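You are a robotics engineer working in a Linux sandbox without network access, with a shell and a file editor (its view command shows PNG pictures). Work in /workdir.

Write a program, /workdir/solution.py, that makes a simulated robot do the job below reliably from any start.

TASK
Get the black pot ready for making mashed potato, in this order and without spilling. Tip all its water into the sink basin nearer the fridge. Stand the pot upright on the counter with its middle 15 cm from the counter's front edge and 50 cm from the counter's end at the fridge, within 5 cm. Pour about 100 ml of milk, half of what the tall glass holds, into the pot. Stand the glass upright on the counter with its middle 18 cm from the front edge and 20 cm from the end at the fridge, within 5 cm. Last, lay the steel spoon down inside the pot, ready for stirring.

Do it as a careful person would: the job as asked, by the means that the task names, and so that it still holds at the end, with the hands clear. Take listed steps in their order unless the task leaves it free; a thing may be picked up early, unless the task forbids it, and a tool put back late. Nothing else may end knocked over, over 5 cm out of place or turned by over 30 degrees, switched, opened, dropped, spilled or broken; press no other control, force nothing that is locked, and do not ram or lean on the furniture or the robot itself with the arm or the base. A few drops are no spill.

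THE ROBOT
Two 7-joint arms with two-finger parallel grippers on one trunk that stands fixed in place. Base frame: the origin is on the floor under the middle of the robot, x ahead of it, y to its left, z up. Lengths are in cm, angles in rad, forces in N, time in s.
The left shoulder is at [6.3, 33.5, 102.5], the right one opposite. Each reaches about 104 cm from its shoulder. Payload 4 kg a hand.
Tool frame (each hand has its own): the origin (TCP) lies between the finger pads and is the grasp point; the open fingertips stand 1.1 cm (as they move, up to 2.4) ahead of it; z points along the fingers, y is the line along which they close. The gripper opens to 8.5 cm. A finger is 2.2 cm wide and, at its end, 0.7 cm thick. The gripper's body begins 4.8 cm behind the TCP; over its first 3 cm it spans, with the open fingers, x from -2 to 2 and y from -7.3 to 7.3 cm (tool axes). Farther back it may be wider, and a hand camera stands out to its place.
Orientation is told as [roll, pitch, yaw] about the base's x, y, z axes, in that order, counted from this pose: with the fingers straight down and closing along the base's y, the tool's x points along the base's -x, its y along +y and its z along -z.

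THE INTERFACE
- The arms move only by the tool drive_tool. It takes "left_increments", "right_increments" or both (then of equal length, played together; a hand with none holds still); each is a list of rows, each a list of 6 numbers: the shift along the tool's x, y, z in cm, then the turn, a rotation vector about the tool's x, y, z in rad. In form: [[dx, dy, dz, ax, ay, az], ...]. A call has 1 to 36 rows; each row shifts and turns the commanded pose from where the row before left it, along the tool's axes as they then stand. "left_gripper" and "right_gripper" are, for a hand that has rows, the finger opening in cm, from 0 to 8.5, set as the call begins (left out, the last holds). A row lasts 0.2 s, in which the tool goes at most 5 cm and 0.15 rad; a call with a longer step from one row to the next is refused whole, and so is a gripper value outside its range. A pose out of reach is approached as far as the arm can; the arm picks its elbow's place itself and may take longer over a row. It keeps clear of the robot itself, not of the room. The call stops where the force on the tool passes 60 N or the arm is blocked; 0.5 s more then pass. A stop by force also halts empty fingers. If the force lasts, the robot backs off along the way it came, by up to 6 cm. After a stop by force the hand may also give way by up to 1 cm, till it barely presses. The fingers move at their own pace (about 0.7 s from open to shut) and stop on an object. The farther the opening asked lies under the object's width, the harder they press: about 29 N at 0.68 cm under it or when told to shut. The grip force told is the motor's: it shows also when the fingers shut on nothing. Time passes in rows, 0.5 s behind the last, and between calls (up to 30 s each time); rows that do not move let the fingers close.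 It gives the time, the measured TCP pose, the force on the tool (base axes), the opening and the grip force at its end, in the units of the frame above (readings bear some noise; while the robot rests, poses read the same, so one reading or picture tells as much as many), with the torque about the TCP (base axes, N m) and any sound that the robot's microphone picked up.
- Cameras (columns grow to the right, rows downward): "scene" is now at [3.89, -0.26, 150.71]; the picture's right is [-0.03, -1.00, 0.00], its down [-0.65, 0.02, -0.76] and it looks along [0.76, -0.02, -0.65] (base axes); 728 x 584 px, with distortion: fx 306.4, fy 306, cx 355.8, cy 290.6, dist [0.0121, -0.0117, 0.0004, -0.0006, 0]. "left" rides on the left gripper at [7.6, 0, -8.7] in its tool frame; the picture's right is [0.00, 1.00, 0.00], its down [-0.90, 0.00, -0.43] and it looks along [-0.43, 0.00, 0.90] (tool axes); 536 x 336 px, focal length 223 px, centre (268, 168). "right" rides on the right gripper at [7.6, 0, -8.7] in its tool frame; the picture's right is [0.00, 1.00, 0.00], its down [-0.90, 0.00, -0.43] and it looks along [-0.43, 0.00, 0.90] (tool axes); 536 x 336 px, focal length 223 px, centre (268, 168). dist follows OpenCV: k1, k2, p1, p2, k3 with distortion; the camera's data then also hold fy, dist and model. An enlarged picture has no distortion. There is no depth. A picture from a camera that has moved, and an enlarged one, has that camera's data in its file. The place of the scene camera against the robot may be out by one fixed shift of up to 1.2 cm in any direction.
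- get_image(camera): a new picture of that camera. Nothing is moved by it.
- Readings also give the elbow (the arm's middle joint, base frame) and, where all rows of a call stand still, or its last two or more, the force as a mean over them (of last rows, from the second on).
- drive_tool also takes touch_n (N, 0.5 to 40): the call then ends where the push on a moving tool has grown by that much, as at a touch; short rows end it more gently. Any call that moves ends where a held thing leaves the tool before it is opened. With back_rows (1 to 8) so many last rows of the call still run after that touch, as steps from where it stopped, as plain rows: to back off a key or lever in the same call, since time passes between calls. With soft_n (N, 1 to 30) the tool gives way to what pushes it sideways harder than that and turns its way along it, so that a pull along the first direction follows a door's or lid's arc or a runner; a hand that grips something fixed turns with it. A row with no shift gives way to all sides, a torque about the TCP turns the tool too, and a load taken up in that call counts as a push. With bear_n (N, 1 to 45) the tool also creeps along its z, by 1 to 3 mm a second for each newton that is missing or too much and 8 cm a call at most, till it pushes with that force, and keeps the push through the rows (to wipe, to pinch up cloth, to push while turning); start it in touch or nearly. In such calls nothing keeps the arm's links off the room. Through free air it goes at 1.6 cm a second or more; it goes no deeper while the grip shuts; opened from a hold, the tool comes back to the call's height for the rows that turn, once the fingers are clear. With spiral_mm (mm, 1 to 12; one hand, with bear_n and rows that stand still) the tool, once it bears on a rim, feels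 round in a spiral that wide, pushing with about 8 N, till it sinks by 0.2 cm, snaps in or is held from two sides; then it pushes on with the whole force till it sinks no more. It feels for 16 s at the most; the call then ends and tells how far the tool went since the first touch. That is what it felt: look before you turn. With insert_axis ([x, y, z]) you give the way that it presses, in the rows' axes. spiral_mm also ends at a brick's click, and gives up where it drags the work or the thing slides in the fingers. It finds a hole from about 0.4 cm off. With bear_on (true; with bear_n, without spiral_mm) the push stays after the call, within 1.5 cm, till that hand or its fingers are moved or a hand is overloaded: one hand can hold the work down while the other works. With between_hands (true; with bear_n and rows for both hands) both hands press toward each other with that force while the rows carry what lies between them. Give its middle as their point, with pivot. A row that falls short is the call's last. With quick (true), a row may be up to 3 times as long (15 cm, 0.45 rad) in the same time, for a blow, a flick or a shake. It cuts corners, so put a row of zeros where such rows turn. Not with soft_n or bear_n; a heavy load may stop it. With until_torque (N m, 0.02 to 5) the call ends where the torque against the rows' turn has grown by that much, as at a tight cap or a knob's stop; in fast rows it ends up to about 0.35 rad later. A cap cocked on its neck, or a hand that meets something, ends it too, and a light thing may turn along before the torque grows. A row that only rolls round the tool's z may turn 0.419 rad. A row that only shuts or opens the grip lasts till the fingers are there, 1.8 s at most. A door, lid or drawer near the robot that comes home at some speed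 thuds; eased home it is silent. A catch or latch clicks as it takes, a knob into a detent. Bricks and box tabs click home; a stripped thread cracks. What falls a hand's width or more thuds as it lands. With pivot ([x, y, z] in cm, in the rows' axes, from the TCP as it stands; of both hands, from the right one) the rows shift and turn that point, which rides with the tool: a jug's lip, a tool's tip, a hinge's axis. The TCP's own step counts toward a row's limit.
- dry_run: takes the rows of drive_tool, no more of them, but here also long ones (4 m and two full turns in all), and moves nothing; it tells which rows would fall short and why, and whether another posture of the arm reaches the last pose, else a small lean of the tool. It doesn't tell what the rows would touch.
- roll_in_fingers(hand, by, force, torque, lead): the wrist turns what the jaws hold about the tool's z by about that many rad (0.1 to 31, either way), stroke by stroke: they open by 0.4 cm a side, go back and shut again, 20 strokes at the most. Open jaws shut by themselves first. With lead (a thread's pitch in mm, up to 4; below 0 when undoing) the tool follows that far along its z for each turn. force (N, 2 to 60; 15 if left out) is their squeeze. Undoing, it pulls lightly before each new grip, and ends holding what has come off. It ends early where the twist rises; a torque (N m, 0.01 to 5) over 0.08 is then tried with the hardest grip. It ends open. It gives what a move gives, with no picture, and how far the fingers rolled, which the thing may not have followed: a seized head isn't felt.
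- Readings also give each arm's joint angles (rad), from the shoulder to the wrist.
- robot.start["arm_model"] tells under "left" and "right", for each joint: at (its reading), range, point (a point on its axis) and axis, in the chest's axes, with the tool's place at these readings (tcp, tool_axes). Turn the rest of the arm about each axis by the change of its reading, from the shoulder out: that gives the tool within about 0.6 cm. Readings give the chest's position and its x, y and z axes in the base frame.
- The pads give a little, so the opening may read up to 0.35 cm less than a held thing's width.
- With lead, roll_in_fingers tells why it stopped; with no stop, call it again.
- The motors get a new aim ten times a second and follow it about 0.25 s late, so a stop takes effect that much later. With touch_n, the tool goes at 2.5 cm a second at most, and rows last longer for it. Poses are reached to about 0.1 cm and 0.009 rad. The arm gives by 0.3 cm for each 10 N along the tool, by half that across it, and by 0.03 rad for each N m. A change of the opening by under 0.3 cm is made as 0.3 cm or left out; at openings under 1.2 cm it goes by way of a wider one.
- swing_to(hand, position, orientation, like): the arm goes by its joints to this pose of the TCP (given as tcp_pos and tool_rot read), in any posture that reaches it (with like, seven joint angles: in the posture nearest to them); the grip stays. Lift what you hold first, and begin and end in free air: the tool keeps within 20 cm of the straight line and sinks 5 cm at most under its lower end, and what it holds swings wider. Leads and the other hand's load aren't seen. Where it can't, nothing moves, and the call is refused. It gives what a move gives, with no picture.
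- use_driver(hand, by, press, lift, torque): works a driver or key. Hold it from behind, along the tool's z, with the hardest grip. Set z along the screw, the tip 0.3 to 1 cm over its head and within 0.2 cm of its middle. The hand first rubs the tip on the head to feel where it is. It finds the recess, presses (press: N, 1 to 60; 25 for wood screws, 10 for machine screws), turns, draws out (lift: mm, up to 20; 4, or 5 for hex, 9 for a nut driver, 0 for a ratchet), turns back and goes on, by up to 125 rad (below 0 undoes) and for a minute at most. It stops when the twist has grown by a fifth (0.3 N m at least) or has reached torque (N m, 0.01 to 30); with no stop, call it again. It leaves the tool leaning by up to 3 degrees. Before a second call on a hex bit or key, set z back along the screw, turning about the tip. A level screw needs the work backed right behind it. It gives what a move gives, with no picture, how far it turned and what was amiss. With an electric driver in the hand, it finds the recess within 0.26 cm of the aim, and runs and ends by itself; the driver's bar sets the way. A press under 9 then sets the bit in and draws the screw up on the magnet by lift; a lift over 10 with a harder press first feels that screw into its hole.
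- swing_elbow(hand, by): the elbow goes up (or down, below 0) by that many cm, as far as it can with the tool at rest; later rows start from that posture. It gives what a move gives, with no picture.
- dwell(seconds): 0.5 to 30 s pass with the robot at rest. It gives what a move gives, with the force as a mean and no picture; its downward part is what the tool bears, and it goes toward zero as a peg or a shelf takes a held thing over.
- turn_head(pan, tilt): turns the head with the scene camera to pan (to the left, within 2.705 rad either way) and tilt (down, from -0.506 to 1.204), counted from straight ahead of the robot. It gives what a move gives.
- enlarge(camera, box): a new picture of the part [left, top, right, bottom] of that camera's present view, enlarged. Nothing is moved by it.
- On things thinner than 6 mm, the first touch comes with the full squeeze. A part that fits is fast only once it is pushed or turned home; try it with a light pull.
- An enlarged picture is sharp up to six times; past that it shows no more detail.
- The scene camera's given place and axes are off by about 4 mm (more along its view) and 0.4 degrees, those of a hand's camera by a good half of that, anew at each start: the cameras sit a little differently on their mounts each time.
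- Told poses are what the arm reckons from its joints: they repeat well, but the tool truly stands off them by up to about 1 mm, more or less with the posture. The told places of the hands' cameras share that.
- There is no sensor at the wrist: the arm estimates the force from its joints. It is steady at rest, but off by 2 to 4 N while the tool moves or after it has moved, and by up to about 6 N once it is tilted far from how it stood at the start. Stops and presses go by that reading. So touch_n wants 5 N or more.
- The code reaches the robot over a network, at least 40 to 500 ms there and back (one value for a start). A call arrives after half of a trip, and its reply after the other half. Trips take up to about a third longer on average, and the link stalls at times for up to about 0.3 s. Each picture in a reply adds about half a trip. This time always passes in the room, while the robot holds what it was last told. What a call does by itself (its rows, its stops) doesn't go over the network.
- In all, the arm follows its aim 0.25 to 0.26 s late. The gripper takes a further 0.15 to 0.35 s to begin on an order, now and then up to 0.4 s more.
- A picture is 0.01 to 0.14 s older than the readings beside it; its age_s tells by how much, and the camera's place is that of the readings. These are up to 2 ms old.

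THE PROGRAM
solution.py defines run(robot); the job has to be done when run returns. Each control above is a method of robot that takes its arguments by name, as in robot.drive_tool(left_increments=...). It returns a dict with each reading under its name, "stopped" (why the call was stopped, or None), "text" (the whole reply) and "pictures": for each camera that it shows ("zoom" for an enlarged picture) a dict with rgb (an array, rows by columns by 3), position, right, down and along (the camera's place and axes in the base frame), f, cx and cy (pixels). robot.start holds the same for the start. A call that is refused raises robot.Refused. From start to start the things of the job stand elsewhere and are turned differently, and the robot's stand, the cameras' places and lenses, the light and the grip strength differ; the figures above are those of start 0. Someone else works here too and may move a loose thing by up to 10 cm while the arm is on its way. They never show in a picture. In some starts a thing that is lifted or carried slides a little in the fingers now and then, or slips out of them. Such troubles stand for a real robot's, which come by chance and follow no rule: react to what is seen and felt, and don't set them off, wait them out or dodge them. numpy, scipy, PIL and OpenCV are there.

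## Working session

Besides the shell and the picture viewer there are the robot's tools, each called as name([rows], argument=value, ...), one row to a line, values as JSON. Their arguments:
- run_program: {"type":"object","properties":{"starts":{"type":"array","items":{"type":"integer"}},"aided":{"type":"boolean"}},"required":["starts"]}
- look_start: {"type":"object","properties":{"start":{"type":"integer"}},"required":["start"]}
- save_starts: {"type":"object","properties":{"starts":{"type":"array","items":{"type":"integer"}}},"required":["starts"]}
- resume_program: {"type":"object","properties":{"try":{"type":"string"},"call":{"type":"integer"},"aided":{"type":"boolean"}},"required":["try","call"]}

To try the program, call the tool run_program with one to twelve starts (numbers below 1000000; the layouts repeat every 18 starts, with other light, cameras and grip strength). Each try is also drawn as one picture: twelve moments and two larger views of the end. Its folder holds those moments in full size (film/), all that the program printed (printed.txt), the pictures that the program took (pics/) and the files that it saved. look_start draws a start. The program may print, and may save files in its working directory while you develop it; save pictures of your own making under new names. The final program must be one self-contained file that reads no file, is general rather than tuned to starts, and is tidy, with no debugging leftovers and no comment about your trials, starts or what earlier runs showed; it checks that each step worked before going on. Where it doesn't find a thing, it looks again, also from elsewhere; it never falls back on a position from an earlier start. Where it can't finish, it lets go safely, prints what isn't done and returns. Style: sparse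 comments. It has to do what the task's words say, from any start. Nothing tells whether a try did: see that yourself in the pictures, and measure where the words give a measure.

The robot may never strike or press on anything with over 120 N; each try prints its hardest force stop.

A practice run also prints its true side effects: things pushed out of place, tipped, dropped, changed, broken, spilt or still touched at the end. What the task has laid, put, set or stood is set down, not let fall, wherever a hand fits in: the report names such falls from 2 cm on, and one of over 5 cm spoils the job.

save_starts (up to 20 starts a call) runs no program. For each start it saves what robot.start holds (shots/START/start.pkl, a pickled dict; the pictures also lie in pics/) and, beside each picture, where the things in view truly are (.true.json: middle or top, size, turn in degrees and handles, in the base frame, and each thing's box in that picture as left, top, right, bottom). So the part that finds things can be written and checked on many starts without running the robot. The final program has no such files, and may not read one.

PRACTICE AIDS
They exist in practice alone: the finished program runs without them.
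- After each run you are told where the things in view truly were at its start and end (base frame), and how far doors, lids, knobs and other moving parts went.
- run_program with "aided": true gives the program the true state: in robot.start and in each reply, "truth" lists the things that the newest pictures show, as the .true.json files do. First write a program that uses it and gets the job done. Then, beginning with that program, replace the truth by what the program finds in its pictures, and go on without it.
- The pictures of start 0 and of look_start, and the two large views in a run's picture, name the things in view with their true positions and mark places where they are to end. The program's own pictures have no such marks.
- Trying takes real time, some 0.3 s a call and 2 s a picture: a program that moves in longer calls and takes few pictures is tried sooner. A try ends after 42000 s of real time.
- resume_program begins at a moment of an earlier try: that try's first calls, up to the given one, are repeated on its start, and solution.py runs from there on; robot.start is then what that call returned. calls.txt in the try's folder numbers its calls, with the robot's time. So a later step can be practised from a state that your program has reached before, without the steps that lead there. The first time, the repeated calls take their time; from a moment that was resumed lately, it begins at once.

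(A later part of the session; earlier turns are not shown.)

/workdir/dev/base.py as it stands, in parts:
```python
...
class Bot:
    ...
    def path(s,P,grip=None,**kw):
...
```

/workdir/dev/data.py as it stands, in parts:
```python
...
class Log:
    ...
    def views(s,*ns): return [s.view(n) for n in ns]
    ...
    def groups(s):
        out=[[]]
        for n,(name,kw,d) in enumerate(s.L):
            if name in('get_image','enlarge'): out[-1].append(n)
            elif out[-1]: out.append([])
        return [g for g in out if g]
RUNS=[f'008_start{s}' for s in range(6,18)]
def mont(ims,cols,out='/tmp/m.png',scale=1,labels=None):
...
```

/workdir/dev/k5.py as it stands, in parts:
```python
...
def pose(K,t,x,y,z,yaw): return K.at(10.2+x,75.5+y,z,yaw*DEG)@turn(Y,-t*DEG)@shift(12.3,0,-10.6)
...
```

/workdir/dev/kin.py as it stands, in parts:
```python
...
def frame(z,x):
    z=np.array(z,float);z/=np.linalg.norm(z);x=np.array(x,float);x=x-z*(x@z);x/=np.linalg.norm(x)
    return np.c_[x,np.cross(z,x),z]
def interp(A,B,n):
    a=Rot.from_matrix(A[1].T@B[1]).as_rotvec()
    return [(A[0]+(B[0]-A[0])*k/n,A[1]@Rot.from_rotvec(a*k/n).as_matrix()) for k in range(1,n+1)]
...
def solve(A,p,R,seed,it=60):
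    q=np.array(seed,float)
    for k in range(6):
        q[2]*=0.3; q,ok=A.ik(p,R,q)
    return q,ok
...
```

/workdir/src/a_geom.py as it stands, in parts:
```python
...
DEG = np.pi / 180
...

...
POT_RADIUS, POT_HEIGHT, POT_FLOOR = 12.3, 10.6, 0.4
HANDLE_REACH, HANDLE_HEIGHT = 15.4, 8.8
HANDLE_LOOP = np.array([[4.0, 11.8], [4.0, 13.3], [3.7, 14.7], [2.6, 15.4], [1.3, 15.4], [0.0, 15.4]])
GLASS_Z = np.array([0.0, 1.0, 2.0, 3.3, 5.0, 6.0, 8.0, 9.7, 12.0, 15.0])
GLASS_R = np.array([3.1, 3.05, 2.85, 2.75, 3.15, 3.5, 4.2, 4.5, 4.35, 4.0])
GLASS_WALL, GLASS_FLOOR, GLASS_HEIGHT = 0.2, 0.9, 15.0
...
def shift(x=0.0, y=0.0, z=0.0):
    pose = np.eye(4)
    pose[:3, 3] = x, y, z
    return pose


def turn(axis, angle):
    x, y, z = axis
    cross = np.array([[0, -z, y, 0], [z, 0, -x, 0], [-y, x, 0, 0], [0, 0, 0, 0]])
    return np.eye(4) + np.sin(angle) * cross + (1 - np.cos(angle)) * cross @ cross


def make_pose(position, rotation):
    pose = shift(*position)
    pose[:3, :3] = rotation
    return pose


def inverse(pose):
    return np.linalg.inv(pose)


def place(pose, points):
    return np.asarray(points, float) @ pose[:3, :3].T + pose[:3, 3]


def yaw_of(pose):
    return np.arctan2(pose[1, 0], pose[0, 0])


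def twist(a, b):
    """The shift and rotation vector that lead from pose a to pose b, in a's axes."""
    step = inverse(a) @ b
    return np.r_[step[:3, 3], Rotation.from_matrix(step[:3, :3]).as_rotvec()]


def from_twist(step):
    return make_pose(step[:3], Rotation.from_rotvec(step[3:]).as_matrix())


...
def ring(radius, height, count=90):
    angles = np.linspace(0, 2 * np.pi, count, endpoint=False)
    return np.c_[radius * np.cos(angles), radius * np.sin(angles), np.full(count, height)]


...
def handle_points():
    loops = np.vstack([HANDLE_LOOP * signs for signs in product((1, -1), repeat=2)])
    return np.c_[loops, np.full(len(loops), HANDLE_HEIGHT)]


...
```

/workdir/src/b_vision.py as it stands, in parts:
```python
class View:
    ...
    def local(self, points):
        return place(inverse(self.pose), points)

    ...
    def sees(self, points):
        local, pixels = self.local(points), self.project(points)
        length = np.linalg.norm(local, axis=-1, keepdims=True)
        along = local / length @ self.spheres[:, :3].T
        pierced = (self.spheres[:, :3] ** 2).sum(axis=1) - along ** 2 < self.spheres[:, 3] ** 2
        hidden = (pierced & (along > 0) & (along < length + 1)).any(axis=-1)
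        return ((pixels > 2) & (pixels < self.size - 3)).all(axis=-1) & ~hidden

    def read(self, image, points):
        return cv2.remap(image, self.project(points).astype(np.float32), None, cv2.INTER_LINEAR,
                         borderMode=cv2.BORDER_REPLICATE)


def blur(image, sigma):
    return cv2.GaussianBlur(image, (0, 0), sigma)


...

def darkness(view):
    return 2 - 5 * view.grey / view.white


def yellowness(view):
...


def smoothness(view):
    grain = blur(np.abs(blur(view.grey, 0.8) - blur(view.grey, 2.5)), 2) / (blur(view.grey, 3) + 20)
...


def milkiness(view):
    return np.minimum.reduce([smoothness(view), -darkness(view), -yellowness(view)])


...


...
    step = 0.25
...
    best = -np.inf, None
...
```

View /tmp/m.png

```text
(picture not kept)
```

```bash
cd /workdir && ls src && python - <<'E'
s=open('src/b_vision.py').read()
s=s[:s.index('def blur(')]
s+='''def blur(image, sigma):
    return cv2.GaussianBlur(image, (0, 0), sigma)


# Cues: for each pixel, above zero where it looks so and below zero where it does not.

def darkness(view):
    return 2 - 5 * view.grey / view.white


def yellowness(view):
    return 8 * (view.rgb[..., :2].min(axis=2) - view.rgb[..., 2]) / view.white - 2.2


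def smoothness(view):
    grain = blur(np.abs(blur(view.grey, 0.8) - blur(view.grey, 2.5)), 2) / (blur(view.grey, 3) + 20)
    return 2 - 4 * grain / (np.median(grain[view.grey >= min(0.5 * view.white, view.grey.max())]) + 1e-4)


def milkiness(view):
    return np.minimum.reduce([smoothness(view), -darkness(view), -yellowness(view)])


def grid(frame, area, step, height=0.0):
    (x0, x1), (y0, y1) = area
    x, y = np.mgrid[x0:x1:step, y0:y1:step]
    return place(frame, np.dstack([x, y, np.full_like(x, height)]))


def search(views, cue, frame, area, height, discs, yaws=(0,), band=1.5, known=None):
    """The pose at which a shape of discs (x, y, radius) stands out best from the band around it."""
    step = 0.25
    points, plan = grid(frame, area, step, height), 0
    for view in views:
        usable = view.sees(points) & (True if known is None else ~known(view, points))
        plan = plan + usable * view.read(blur(np.clip(cue(view), -1, 1), 0.8), points) / len(views)
    discs = np.array(discs, float)
    half = round((np.hypot(*discs.T[:2]) + discs[:, 2] + band).max() / step)
    cells = grid(np.eye(4), [(-half, half + 1)] * 2, 1) * step
    best = -np.inf, None
    for yaw in yaws:
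        apart = np.linalg.norm(place(turn(Z, -yaw * DEG), cells)[..., None, :2] - discs[:, :2], axis=3)
        outside = (apart - discs[:, 2]).min(axis=2)
        shape, around = outside < 0, (outside > step) & (outside < band)
        scores = cv2.filter2D(plan, -1, shape / shape.sum() - around / around.sum(), borderType=cv2.BORDER_CONSTANT)
        if scores.max() > best[0]:
            spot = points.reshape(-1, 3)[scores.argmax()] - height * Z
            best = scores.max(), make_pose(spot, frame[:3, :3]) @ turn(Z, yaw * DEG)
    return best


ACROSS = np.linspace(-4, 4, 161)


def edge(mean, spread):
    """Evidence, across a curve, of a step with an even tone on at least one side."""
    step = np.linalg.norm(np.roll(mean, 2, axis=1) - np.roll(mean, -2, axis=1), axis=2) / 1.7
    return step / (np.minimum(np.roll(spread, 4, axis=1), np.roll(spread, -4, axis=1)) + 6)


def stripe(width, sign):
    """Evidence, across a curve, of a light (1) or dark (-1) stripe."""
    def evidence(mean, spread):
        grey, count = mean.mean(axis=2), round(width / (ACROSS[1] - ACROSS[0]))
        sides = (np.roll(grey, count, axis=1) + np.roll(grey, -count, axis=1)) / 2
        return np.maximum(sign * (grey - sides), 0) / (0.5 * spread + 6)
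    return evidence


def dense(points):
    lengths = np.r_[0, np.cumsum(np.linalg.norm(np.diff(points, axis=0), axis=1))]
    return PchipInterpolator(lengths, points)(np.arange(0, lengths[-1], 0.15))


def scan(view, points, evidence):
    """Directions across a curve as the view sees it, the evidence along them (0 to 1), and what is in sight."""
    across = np.cross(np.gradient(points, axis=0), points - view.pose[:3, 3])
    across /= np.linalg.norm(across, axis=1, keepdims=True)
    strip = view.read(view.rgb, points[:, None] + across[:, None] * ACROSS[:, None]) * (200 / view.white)
    mean = ndimage.uniform_filter1d(strip, 15, axis=0)
    spread = np.sqrt(np.abs(ndimage.uniform_filter1d(strip ** 2, 15, axis=0) - mean ** 2).mean(axis=2))
    strength = evidence(mean, spread)
    peak = ndimage.maximum_filter1d(strength, 7, axis=1)
    seen = view.sees(points)
    return across, strength ** 3 / (peak ** 3 + 8) * seen[:, None] * (np.abs(ACROSS) < 2.5), seen


def fit(views, curves, doubts, reach=1.0):
    """Fits curves(values), a list of (points, evidence), to the views; each camera may be off a little.

    The values start at zero, and doubts are their likely sizes. Returns them and how well each view agrees.
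    """
    count = len(doubts)
    scales = np.r_[doubts, np.repeat([view.error for view in views], 3)]
    state = np.zeros(len(scales))
    for width in np.geomspace(reach, 0.07, 6):
        values, slips = np.split(state * scales, [count])
        shapes = [curves(values + nudge) for nudge in np.vstack([np.zeros(count), 1e-3 * np.eye(count)])]
        points = np.array([np.vstack([curve for curve, _ in shape]) for shape in shapes])
        slopes, strengths, sights = [], [], []
        for index, (view, slip) in enumerate(zip(views, slips.reshape(-1, 3))):
            scans = [scan(view, curve + slip, evidence) for curve, evidence in shapes[0]]
            across, strength, seen = map(np.concatenate, zip(*scans))
            own = ((points[1:] - points[0]) * across).sum(axis=2).T / 1e-3
            slopes.append(np.c_[own, np.kron(np.eye(len(views))[index], across)] * scales)
            strengths.append(strength)
            sights.append(seen.sum())
        slope, strength, step = np.vstack(slopes)[::3], np.vstack(strengths)[::3], np.zeros(len(state))
        for _ in range(12):
            pull = strength * np.exp(-0.5 * ((ACROSS - (slope @ step)[:, None]) / width) ** 2)
            pull *= 0.15 / width ** 2 / (pull.sum(axis=1, keepdims=True) + 1)
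            step = np.linalg.solve(slope.T * pull.sum(axis=1) @ slope + np.eye(len(state)),
                                   slope.T @ (pull @ ACROSS) - state)
        state += step
    close = np.abs(ACROSS) < 0.12
    agreement = [found[:, close].max(axis=1).sum() / max(sight, 0.3 * len(found))
                 for found, sight in zip(strengths, sights)]
    fit.slips = (state * scales)[count:].reshape(-1, 3)
    return (state * scales)[:count], np.array(agreement)


def counter_curves(pose):
    return [(place(pose, dense([[4, 0, 0], [36, 0, 0]])), edge),
            (place(pose, dense([[0, 3, -COUNTER_LIP], [0, 45, -COUNTER_LIP]])), edge)]


def pot_curves(pose):
    loop = np.vstack([HANDLE_LOOP[1:], HANDLE_LOOP[-2:0:-1] * (-1, 1)])
    handle = dense(np.c_[loop, np.full(len(loop), HANDLE_HEIGHT)])
    return ([(place(pose, ring(POT_RADIUS - 0.15, POT_HEIGHT - 0.1, 400)), stripe(0.35, 1))]
            + [(place(pose, handle * (1, side, 1)), stripe(1.5, -1)) for side in (1, -1)])


def spoon_width(along):
    bowl = 1.95 * np.sqrt(np.maximum(1 - ((along - 6.45) / 3) ** 2, 0))
    return np.maximum(bowl, np.interp(along, (-9.45, -9, -7, 3.5, 9.45), (0.02, 0.55, 0.58, 0.27, 0.02)))


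def spoon_curves(pose):
    along = np.linspace(-9.45, 9.45, 64)
    height = np.interp(along, (-9.45, -6, -3, 0, 2.5, 9.45), (0.2, 0.35, 0.75, 1.35, 1.65, 0.9))
    outline = dense(np.c_[along, spoon_width(along), height])
    return [(place(pose, outline * (1, side, 1)), edge) for side in (1, -1)]


def glass_curves(pose, level):
    """The edge of the milk, which lies level and crosses the glass's axis that high, and the rim and foot."""
    around, heights = ring(1, 0, 150), np.full(150, level)
    for _ in range(4):
        surface = around * (np.interp(heights, GLASS_Z, GLASS_R) - GLASS_WALL)[:, None]
        heights = level - surface @ pose[2, :3] / pose[2, 2]
    return [(place(pose, surface + np.outer(heights, Z)), edge),
            (place(pose, ring(GLASS_R[-1] - 0.1, GLASS_HEIGHT - 0.1, 160)), stripe(0.3, 1)),
            (place(pose, ring(GLASS_R[0] - 0.1, 0.15, 120)), stripe(0.3, 1))]


def granite_pairs(scene, view, frame):
    """Spots of the counter's top: where the scene camera and where a hand's camera sees the same grain."""
    step, size, margin = 0.125, 64, 32
    points = grid(frame, [(-2, 42), (-2, 72)], step)
    far, near = (blur(plan, 1.2) - blur(plan, 5) for plan in (each.read(each.grey, points) for each in (scene, view)))
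    pairs = []
    for i, j in product(*(range(margin, length - size - margin, 48) for length in far.shape)):
        scores = cv2.matchTemplate(far[i - margin:i + size + margin, j - margin:j + size + margin],
                                   near[i:i + size, j:j + size], cv2.TM_CCOEFF_NORMED)
        di, dj = np.unravel_index(scores.argmax(), scores.shape)
        best = scores[di, dj]
        scores[max(di - 6, 0):di + 7, max(dj - 6, 0):dj + 7] = 0
        if best > max(0.3, 1.5 * scores.max()):
            i, j = i + size // 2, j + size // 2
            pairs.append((points[i + di - margin, j + dj - margin], points[i, j]))
    return pairs


def camera_correction(scene, pairs):
    """The shift and turn of the scene camera, in its own axes, that make it agree with the hands' cameras."""
    seen, true = np.swapaxes(pairs, 0, 1)

    def misfit(step):
        sights = scene.local(seen), place(inverse(scene.pose @ from_twist(step)), true)
        apart = sights[0][:, :2] * sights[1][:, 2:] / sights[0][:, 2:] - sights[1][:, :2]
        return np.r_[apart.ravel() / 0.4, step / (1, 1, 1, 0.008, 0.008, 0.008)]

    return from_twist(least_squares(misfit, np.zeros(6), loss="soft_l1").x)


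def rough_counter(view):
    """The counter's corner by the fridge: where light stone ends in darkness, in front and to the right."""
    points = grid(shift(z=COUNTER_HEIGHT), [(5, 95), (-95, 20)], 0.5)
    light = -view.read(np.clip(darkness(view), -1, 1), points) * view.sees(points)
    corner = np.zeros((66, 86), np.float32)
    corner[:, :], corner[6:, 6:], corner[13:, 13:] = -1, 1, 0
    scores = cv2.matchTemplate(light, corner, cv2.TM_CCORR)
    i, j = np.unravel_index(scores.argmax(), scores.shape)
    return shift(*points[i + 6, j + 6] + (1.3, -0.25, 0))
'''
open('src/b_vision.py','w').write(s)
g=open('src/a_geom.py').read()
if 'COUNTER_HEIGHT' not in g:
    g=g.replace("POT_RADIUS, POT_HEIGHT, POT_FLOOR","COUNTER_HEIGHT, COUNTER_LIP = 91.5, 3.0\nPOT_RADIUS, POT_HEIGHT, POT_FLOOR",1)
open('src/a_geom.py','w').write(g)
E
cat > /tmp/a.py <<'E'
import sys,time; sys.path.insert(0,'dev')
from data import *
for r in RUNS:
    l=Log(r); g=l.groups()[0]; left,right,scene,z1,z2=l.views(*g[:5]); T=l.true('counter',0)
    t=time.time(); C=rough_counter(scene); t1=time.time()
    p1=granite_pairs(z1,right,C); p2=granite_pairs(z2,left,C); t2=time.time()
    D=camera_correction(z1,p1+p2); z1.pose=z1.pose@D; scene.pose=scene.pose@D; z1.error=.3
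    C2=rough_counter(scene)
    val,q=fit([right,z1],lambda v:counter_curves(C2@shift(v[0],v[1])@turn(Z,v[2])),[2,2,.05]); t3=time.time()
    F=C2@shift(val[0],val[1])@turn(Z,val[2])
    print(r,(C-T)[:2,3],(C2-T)[:2,3],len(p1),len(p2),twist(np.eye(4),D)*[1,1,1,57,57,57],(F-T)[:2,3],round(val[2]/DEG,2),q,np.array([t1-t,t2-t1,t3-t2]))
E
python /tmp/a.py
```

```text
a_geom.py
b_eyes_stub.py
b_vision.py
c_body.py
d_plan.py
e_job.py
z_log.py
008_start6 [-0.3  -1.25] [-0.3  -0.25] 31 0 [-0.04  0.18  0.53 -0.06 -0.2   0.02] [-0.   -0.45] -0.04 [0.87 1.  ] [0.07 0.05 0.15]
008_start7 [-0.8   0.25] [0.2  0.25] 37 1 [-0.35 -0.63  0.64  0.1   0.26  0.36] [-0.14  0.25] -0.14 [0.92 0.97] [0.04 0.04 0.15]
008_start8 [0.7  1.25] [ 0.7  -0.25] 31 1 [ 0.62  0.17 -0.8   0.14  0.16 -0.17] [ 0.32 -0.4 ] 0.17 [0.93 0.99] [0.01 0.04 0.16]
008_start9 [ 0.7  -0.25] [ 0.2  -0.25] 31 1 [-0.28  0.35 -0.41 -0.08  0.04  0.08] [ 0.11 -0.31] 0.09 [0.86 1.  ] [0.01 0.04 0.15]
008_start10 [-1.3   1.75] [-0.3   0.25] 30 5 [ 0.25 -0.74  0.11  0.1   0.09 -0.19] [0.1  0.35] -0.12 [0.9 1. ] [0.01 0.04 0.14]
008_start11 [-0.8  -1.25] [-0.3  -0.25] 33 0 [-0.61 -0.43  0.3   0.08 -0.18  0.39] [-0.17 -0.27] -0.36 [0.8  0.94] [0.02 0.04 0.14]
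008_start12 [-0.3   1.25] [0.2  0.25] 29 3 [ 0.75  0.1   0.67 -0.04  0.28 -0.25] [0.12 0.13] 0.34 [0.85 1.  ] [0.01 0.04 0.14]
008_start13 [-0.8  -0.25] [ 0.2  -0.25] 34 0 [ 0.09 -0.55  0.81  0.07  0.17  0.22] [-0.12 -0.38] -0.21 [0.91 0.97] [0.01 0.04 0.15]
008_start14 [-0.8  -1.75] [0.2  0.25] 30 1 [-0.72 -0.1   0.81  0.04 -0.44 -0.32] [ 0.17 -0.11] 0.21 [0.85 1.  ] [0.01 0.04 0.14]
008_start15 [-1.3  -0.25] [ 0.2  -0.25] 33 2 [-0.03 -0.55  1.51  0.22  0.02  0.01] [ 0.02 -0.16] -0.12 [0.94 0.98] [0.01 0.04 0.14]
008_start16 [ 0.7  -0.25] [0.2  0.25] 35 2 [-0.48  0.34 -0.34 -0.05  0.07 -0.03] [0.09 0.22] -0.09 [0.89 1.  ] [0.02 0.05 0.14]
008_start17 [-1.3  -0.25] [0.2  0.25] 32 1 [ 0.02 -0.45  1.21  0.19 -0.07  0.08] [0.08 0.3 ] 0.01 [0.83 1.  ] [0.02 0.04 0.14]
```

```bash
cd /workdir && cat >> dev/data.py <<'E'
def calibrated(run):
    l=Log(run); g=l.groups()[0]; left,right,scene,z1,z2=l.views(*g[:5])
    D=camera_correction(z1,granite_pairs(z1,right,rough_counter(scene))); plain=l.view
    def view(n):
        v=plain(n)
        if v.cam=='scene': v.pose=v.pose@D; v.error=.4
        return v
    l.view=view; return l
def planar(P,v): return P@shift(v[0],v[1])@turn(Z,v[2])
def err(P,T): return np.r_[(P-T)[:2,3],((yaw_of(P)-yaw_of(T))/DEG+180)%360-180]
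E
cat > /tmp/a.py <<'E'
import sys,time; sys.path.insert(0,'dev')
from data import *
POT=[(0,0,12.3)]+[(x,y,0.9) for x,y,_ in handle_points()]
COL=[(0,0,10.5)]+[(x,y,1.2) for x in(-4,-2,0,2,4) for y in(-12,12)]
al=np.arange(-9,9,.5); SP=np.c_[al,al*0,np.minimum(spoon_width(al),9.45-al)]
for r in RUNS:
    l=calibrated(r); g=l.groups()[0]; left,right,scene,z1,z2,ps,pl,gs,gr,ss,sr=l.views(*g[:11]); C=l.true('counter',0)
    t=[time.time()]
    s,P=search([scene,right,left],darkness,C,[(-15,55),(15,95)],10,POT,range(-90,90,6)); T=l.true('pot',0); t.append(time.time())
    v,q=fit([ps,pl],lambda v:pot_curves(planar(P,v)),[1.5,1.5,.15]); t.append(time.time())
    print(r,'pot %.2f'%s,err(P,T),err(planar(P,v),T),q,end=' ')
    s,P=search([scene,right,left],yellowness,C,[(0,66),(0,100)],10.5,COL,range(-90,90,10)); print('col %.2f'%s,err(P,C@shift(38.2,54.5)@turn(Z,32*DEG)))
    s,P=search([z1,right],milkiness,C,[(-5,46),(-5,48)],6.5,[(0,0,3)],band=4); T=l.true('glass',0); t.append(time.time())
    v,q=fit([gs,gr],lambda v:glass_curves(P@shift(v[0],v[1]),8+v[2]),[1,1,1]); t.append(time.time())
    print('     glass %.2f'%s,err(P,T)[:2],err(P@shift(*v[:2]),T)[:2],'%.2f'%(8+v[2]),q,end=' ')
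    def known(view,points):
        p=place(inverse(C),points); return (p[...,0]<-1)|(p[...,1]<.5)
    s,P=search([z1,right],darkness,C,[(-8,50),(-8,48)],1,SP,range(0,360,4),1.2,known); T=l.true('spoon',0); t.append(time.time())
    v,q=fit([ss,sr],lambda v:spoon_curves(planar(P,v)),[1,.5,.08],.5); t.append(time.time())
    print('spoon %.2f'%s,err(P,T),err(planar(P,v),T),q,np.diff(t))
E
python /tmp/a.py
```

```text
008_start6 pot 0.91 [-0.25  0.75 37.  ] [-0.04 -0.08 30.89] [0.66 0.63] col 0.95 [-1.45  3.5  48.  ]
     glass 1.46 [ 1.65 -0.4 ] [ 0.39 -0.44] 7.96 [0.69 0.66] spoon 0.72 [-0.3  0.2  1. ] [-0.18 -0.36 -0.1 ] [0.78 0.73] [0.64 0.14 0.34 0.11 0.85 0.08]
008_start7 pot 0.88 [-0.75  0.75  1.  ] [-0.13  0.4   0.42] [0.85 0.71] col 1.03 [-0.45  2.5  18.  ]
     glass 1.59 [0.6  0.15] [0.03 0.07] 7.93 [0.75 0.54] spoon 0.74 [-0.6  0.6  2. ] [-0.2   0.32  0.35] [0.65 0.68] [0.62 0.14 0.33 0.12 0.86 0.07]
008_start8 pot 0.97 [-0.25  0.25  1.  ] [0.21 0.31 0.29] [0.85 0.76] col 0.95 [  2.3   0.5 -32. ]
     glass 1.63 [1.05 0.3 ] [0.34 0.01] 7.99 [0.79 0.62] spoon 0.86 [0.25 0.05 0.  ] [ 0.08 -0.17  0.78] [0.82 0.69] [0.6  0.14 0.34 0.11 0.85 0.07]
008_start9 pot 0.92 [-0.25  0.5  25.  ] [-0.12 -0.36 29.2 ] [0.69 0.51] col 0.95 [-0.45  1.75 18.  ]
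     glass 1.39 [ 1.15 -0.3 ] [ 0.29 -0.35] 7.95 [0.68 0.65] spoon 0.89 [-0.35 -0.    3.  ] [ 0.01 -0.18  0.82] [0.83 0.64] [0.59 0.14 0.33 0.11 0.8  0.07]
008_start10 pot 0.96 [-0.    1.25 37.  ] [ 0.13  0.22 29.5 ] [0.68 0.64] col 0.96 [  1.05   0.5  -32.  ]
     glass 1.56 [1.1  0.35] [0.28 0.13] 7.90 [0.67 0.51] spoon 0.90 [-0.3   0.55 -1.  ] [-0.4   0.33 -0.54] [0.78 0.72] [0.58 0.13 0.32 0.1  0.8  0.07]
008_start11 pot 0.90 [-0.5  0.5  1. ] [0.01 0.3  0.17] [0.81 0.66] col 0.98 [ 0.3  2.5 28. ]
     glass 1.55 [0.7  0.55] [0.08 0.16] 8.04 [0.73 0.64] spoon 1.23 [-0.1  -0.05  0.  ] [-0.09 -0.21 -0.17] [0.81 0.77] [0.58 0.14 0.32 0.11 0.8  0.07]
008_start12 pot 0.90 [-0.25  1.   25.  ] [ 0.13 -0.02 31.31] [0.66 0.63] col 0.96 [-1.7   3.75 48.  ]
     glass 1.47 [1.05 0.25] [0.09 0.07] 7.89 [0.7  0.54] spoon 0.80 [-0.5   0.95 -1.  ] [-0.22  0.1   0.31] [0.81 0.82] [0.59 0.15 0.34 0.1  0.85 0.08]
008_start13 pot 0.95 [-0.5   0.25  1.  ] [ 0.04  0.08 -0.04] [0.83 0.78] col 1.00 [  1.8   0.  -32. ]
     glass 1.49 [ 1.2  -0.05] [ 0.35 -0.32] 7.97 [0.77 0.66] spoon 0.80 [ 0.05 -0.25  2.  ] [-0.05 -0.36  0.69] [0.74 0.67] [0.58 0.14 0.32 0.1  0.81 0.07]
008_start14 pot 0.91 [-0.25  0.25 25.  ] [-0.11 -0.18 29.61] [0.7 0.5] col 0.97 [-0.45  2.5  28.  ]
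     glass 1.51 [0.85 0.45] [0.23 0.04] 7.99 [0.7  0.63] spoon 0.60 [  13.35    7.3  -102.  ] [  12.68    7.42 -100.93] [0.2  0.08] [0.58 0.13 0.33 0.11 0.78 0.07]
008_start15 pot 0.94 [-0.25  0.75 43.  ] [ 0.01 -0.15 44.27] [0.68 0.62] col 1.01 [-1.45  2.25 28.  ]
     glass 1.59 [0.5 0.1] [-0.02 -0.43] 7.76 [0.57 0.5 ] spoon 1.03 [-0.55 -0.   -1.  ] [-0.62 -0.18 -0.06] [0.77 0.7 ] [0.57 0.14 0.33 0.11 0.81 0.07]
008_start16 pot 0.95 [-0.75 -0.    1.  ] [-0.02 -0.06  0.19] [0.83 0.72] col 0.97 [  1.55   0.25 -32.  ]
     glass 1.48 [1.25 0.35] [0.42 0.08] 7.97 [0.72 0.69] spoon 0.75 [-0.15  0.75 -3.  ] [-0.3   0.29 -0.84] [0.83 0.66] [0.59 0.14 0.33 0.11 0.81 0.07]
008_start17 pot 0.90 [-0.25  1.   25.  ] [ 0.19  0.09 30.23] [0.68 0.62] col 1.04 [ -0.95   1.75 -12.  ]
     glass 1.59 [0.9  0.35] [0.12 0.06] 7.94 [0.72 0.48] spoon 0.75 [-0.25  0.7  -2.  ] [0.03 0.3  0.5 ] [0.79 0.64] [0.58 0.13 0.33 0.12 0.83 0.08]
```

```bash
cd /workdir && cat > /tmp/a.py <<'E'
import sys,time; sys.path.insert(0,'dev')
from data import *
ims=[]
for r in ('008_start14','008_start8','008_start16'):
    l=calibrated(r); g=l.groups()[0]; left,right,scene,z1,z2,ps,pl,gs,gr,ss,sr=l.views(*g[:11]); C=l.true('counter',0)
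    x,y=place(inverse(C),l.true('spoon',0)[:3,3])[:2]
    P=grid(C,[(x-16,x+16),(y-16,y+16)],.1)[::-1,::-1]
    a,b=[v.read(v.grey,P) for v in (z1,sr)]
    A,B=[blur(i,1.5)-blur(i,5) for i in (a,b)]
    ncc=blur(A*B,3)/np.sqrt(blur(A*A,3)*blur(B*B,3)+100)
    ims+=[z1.read(z1.rgb,P),sr.read(sr.rgb,P),255*ncc,127+127*z1.read(smoothness(z1),P),127+127*sr.read(smoothness(sr),P)]
mont(ims,5)
E
python /tmp/a.py
```

```text
(no output)
```

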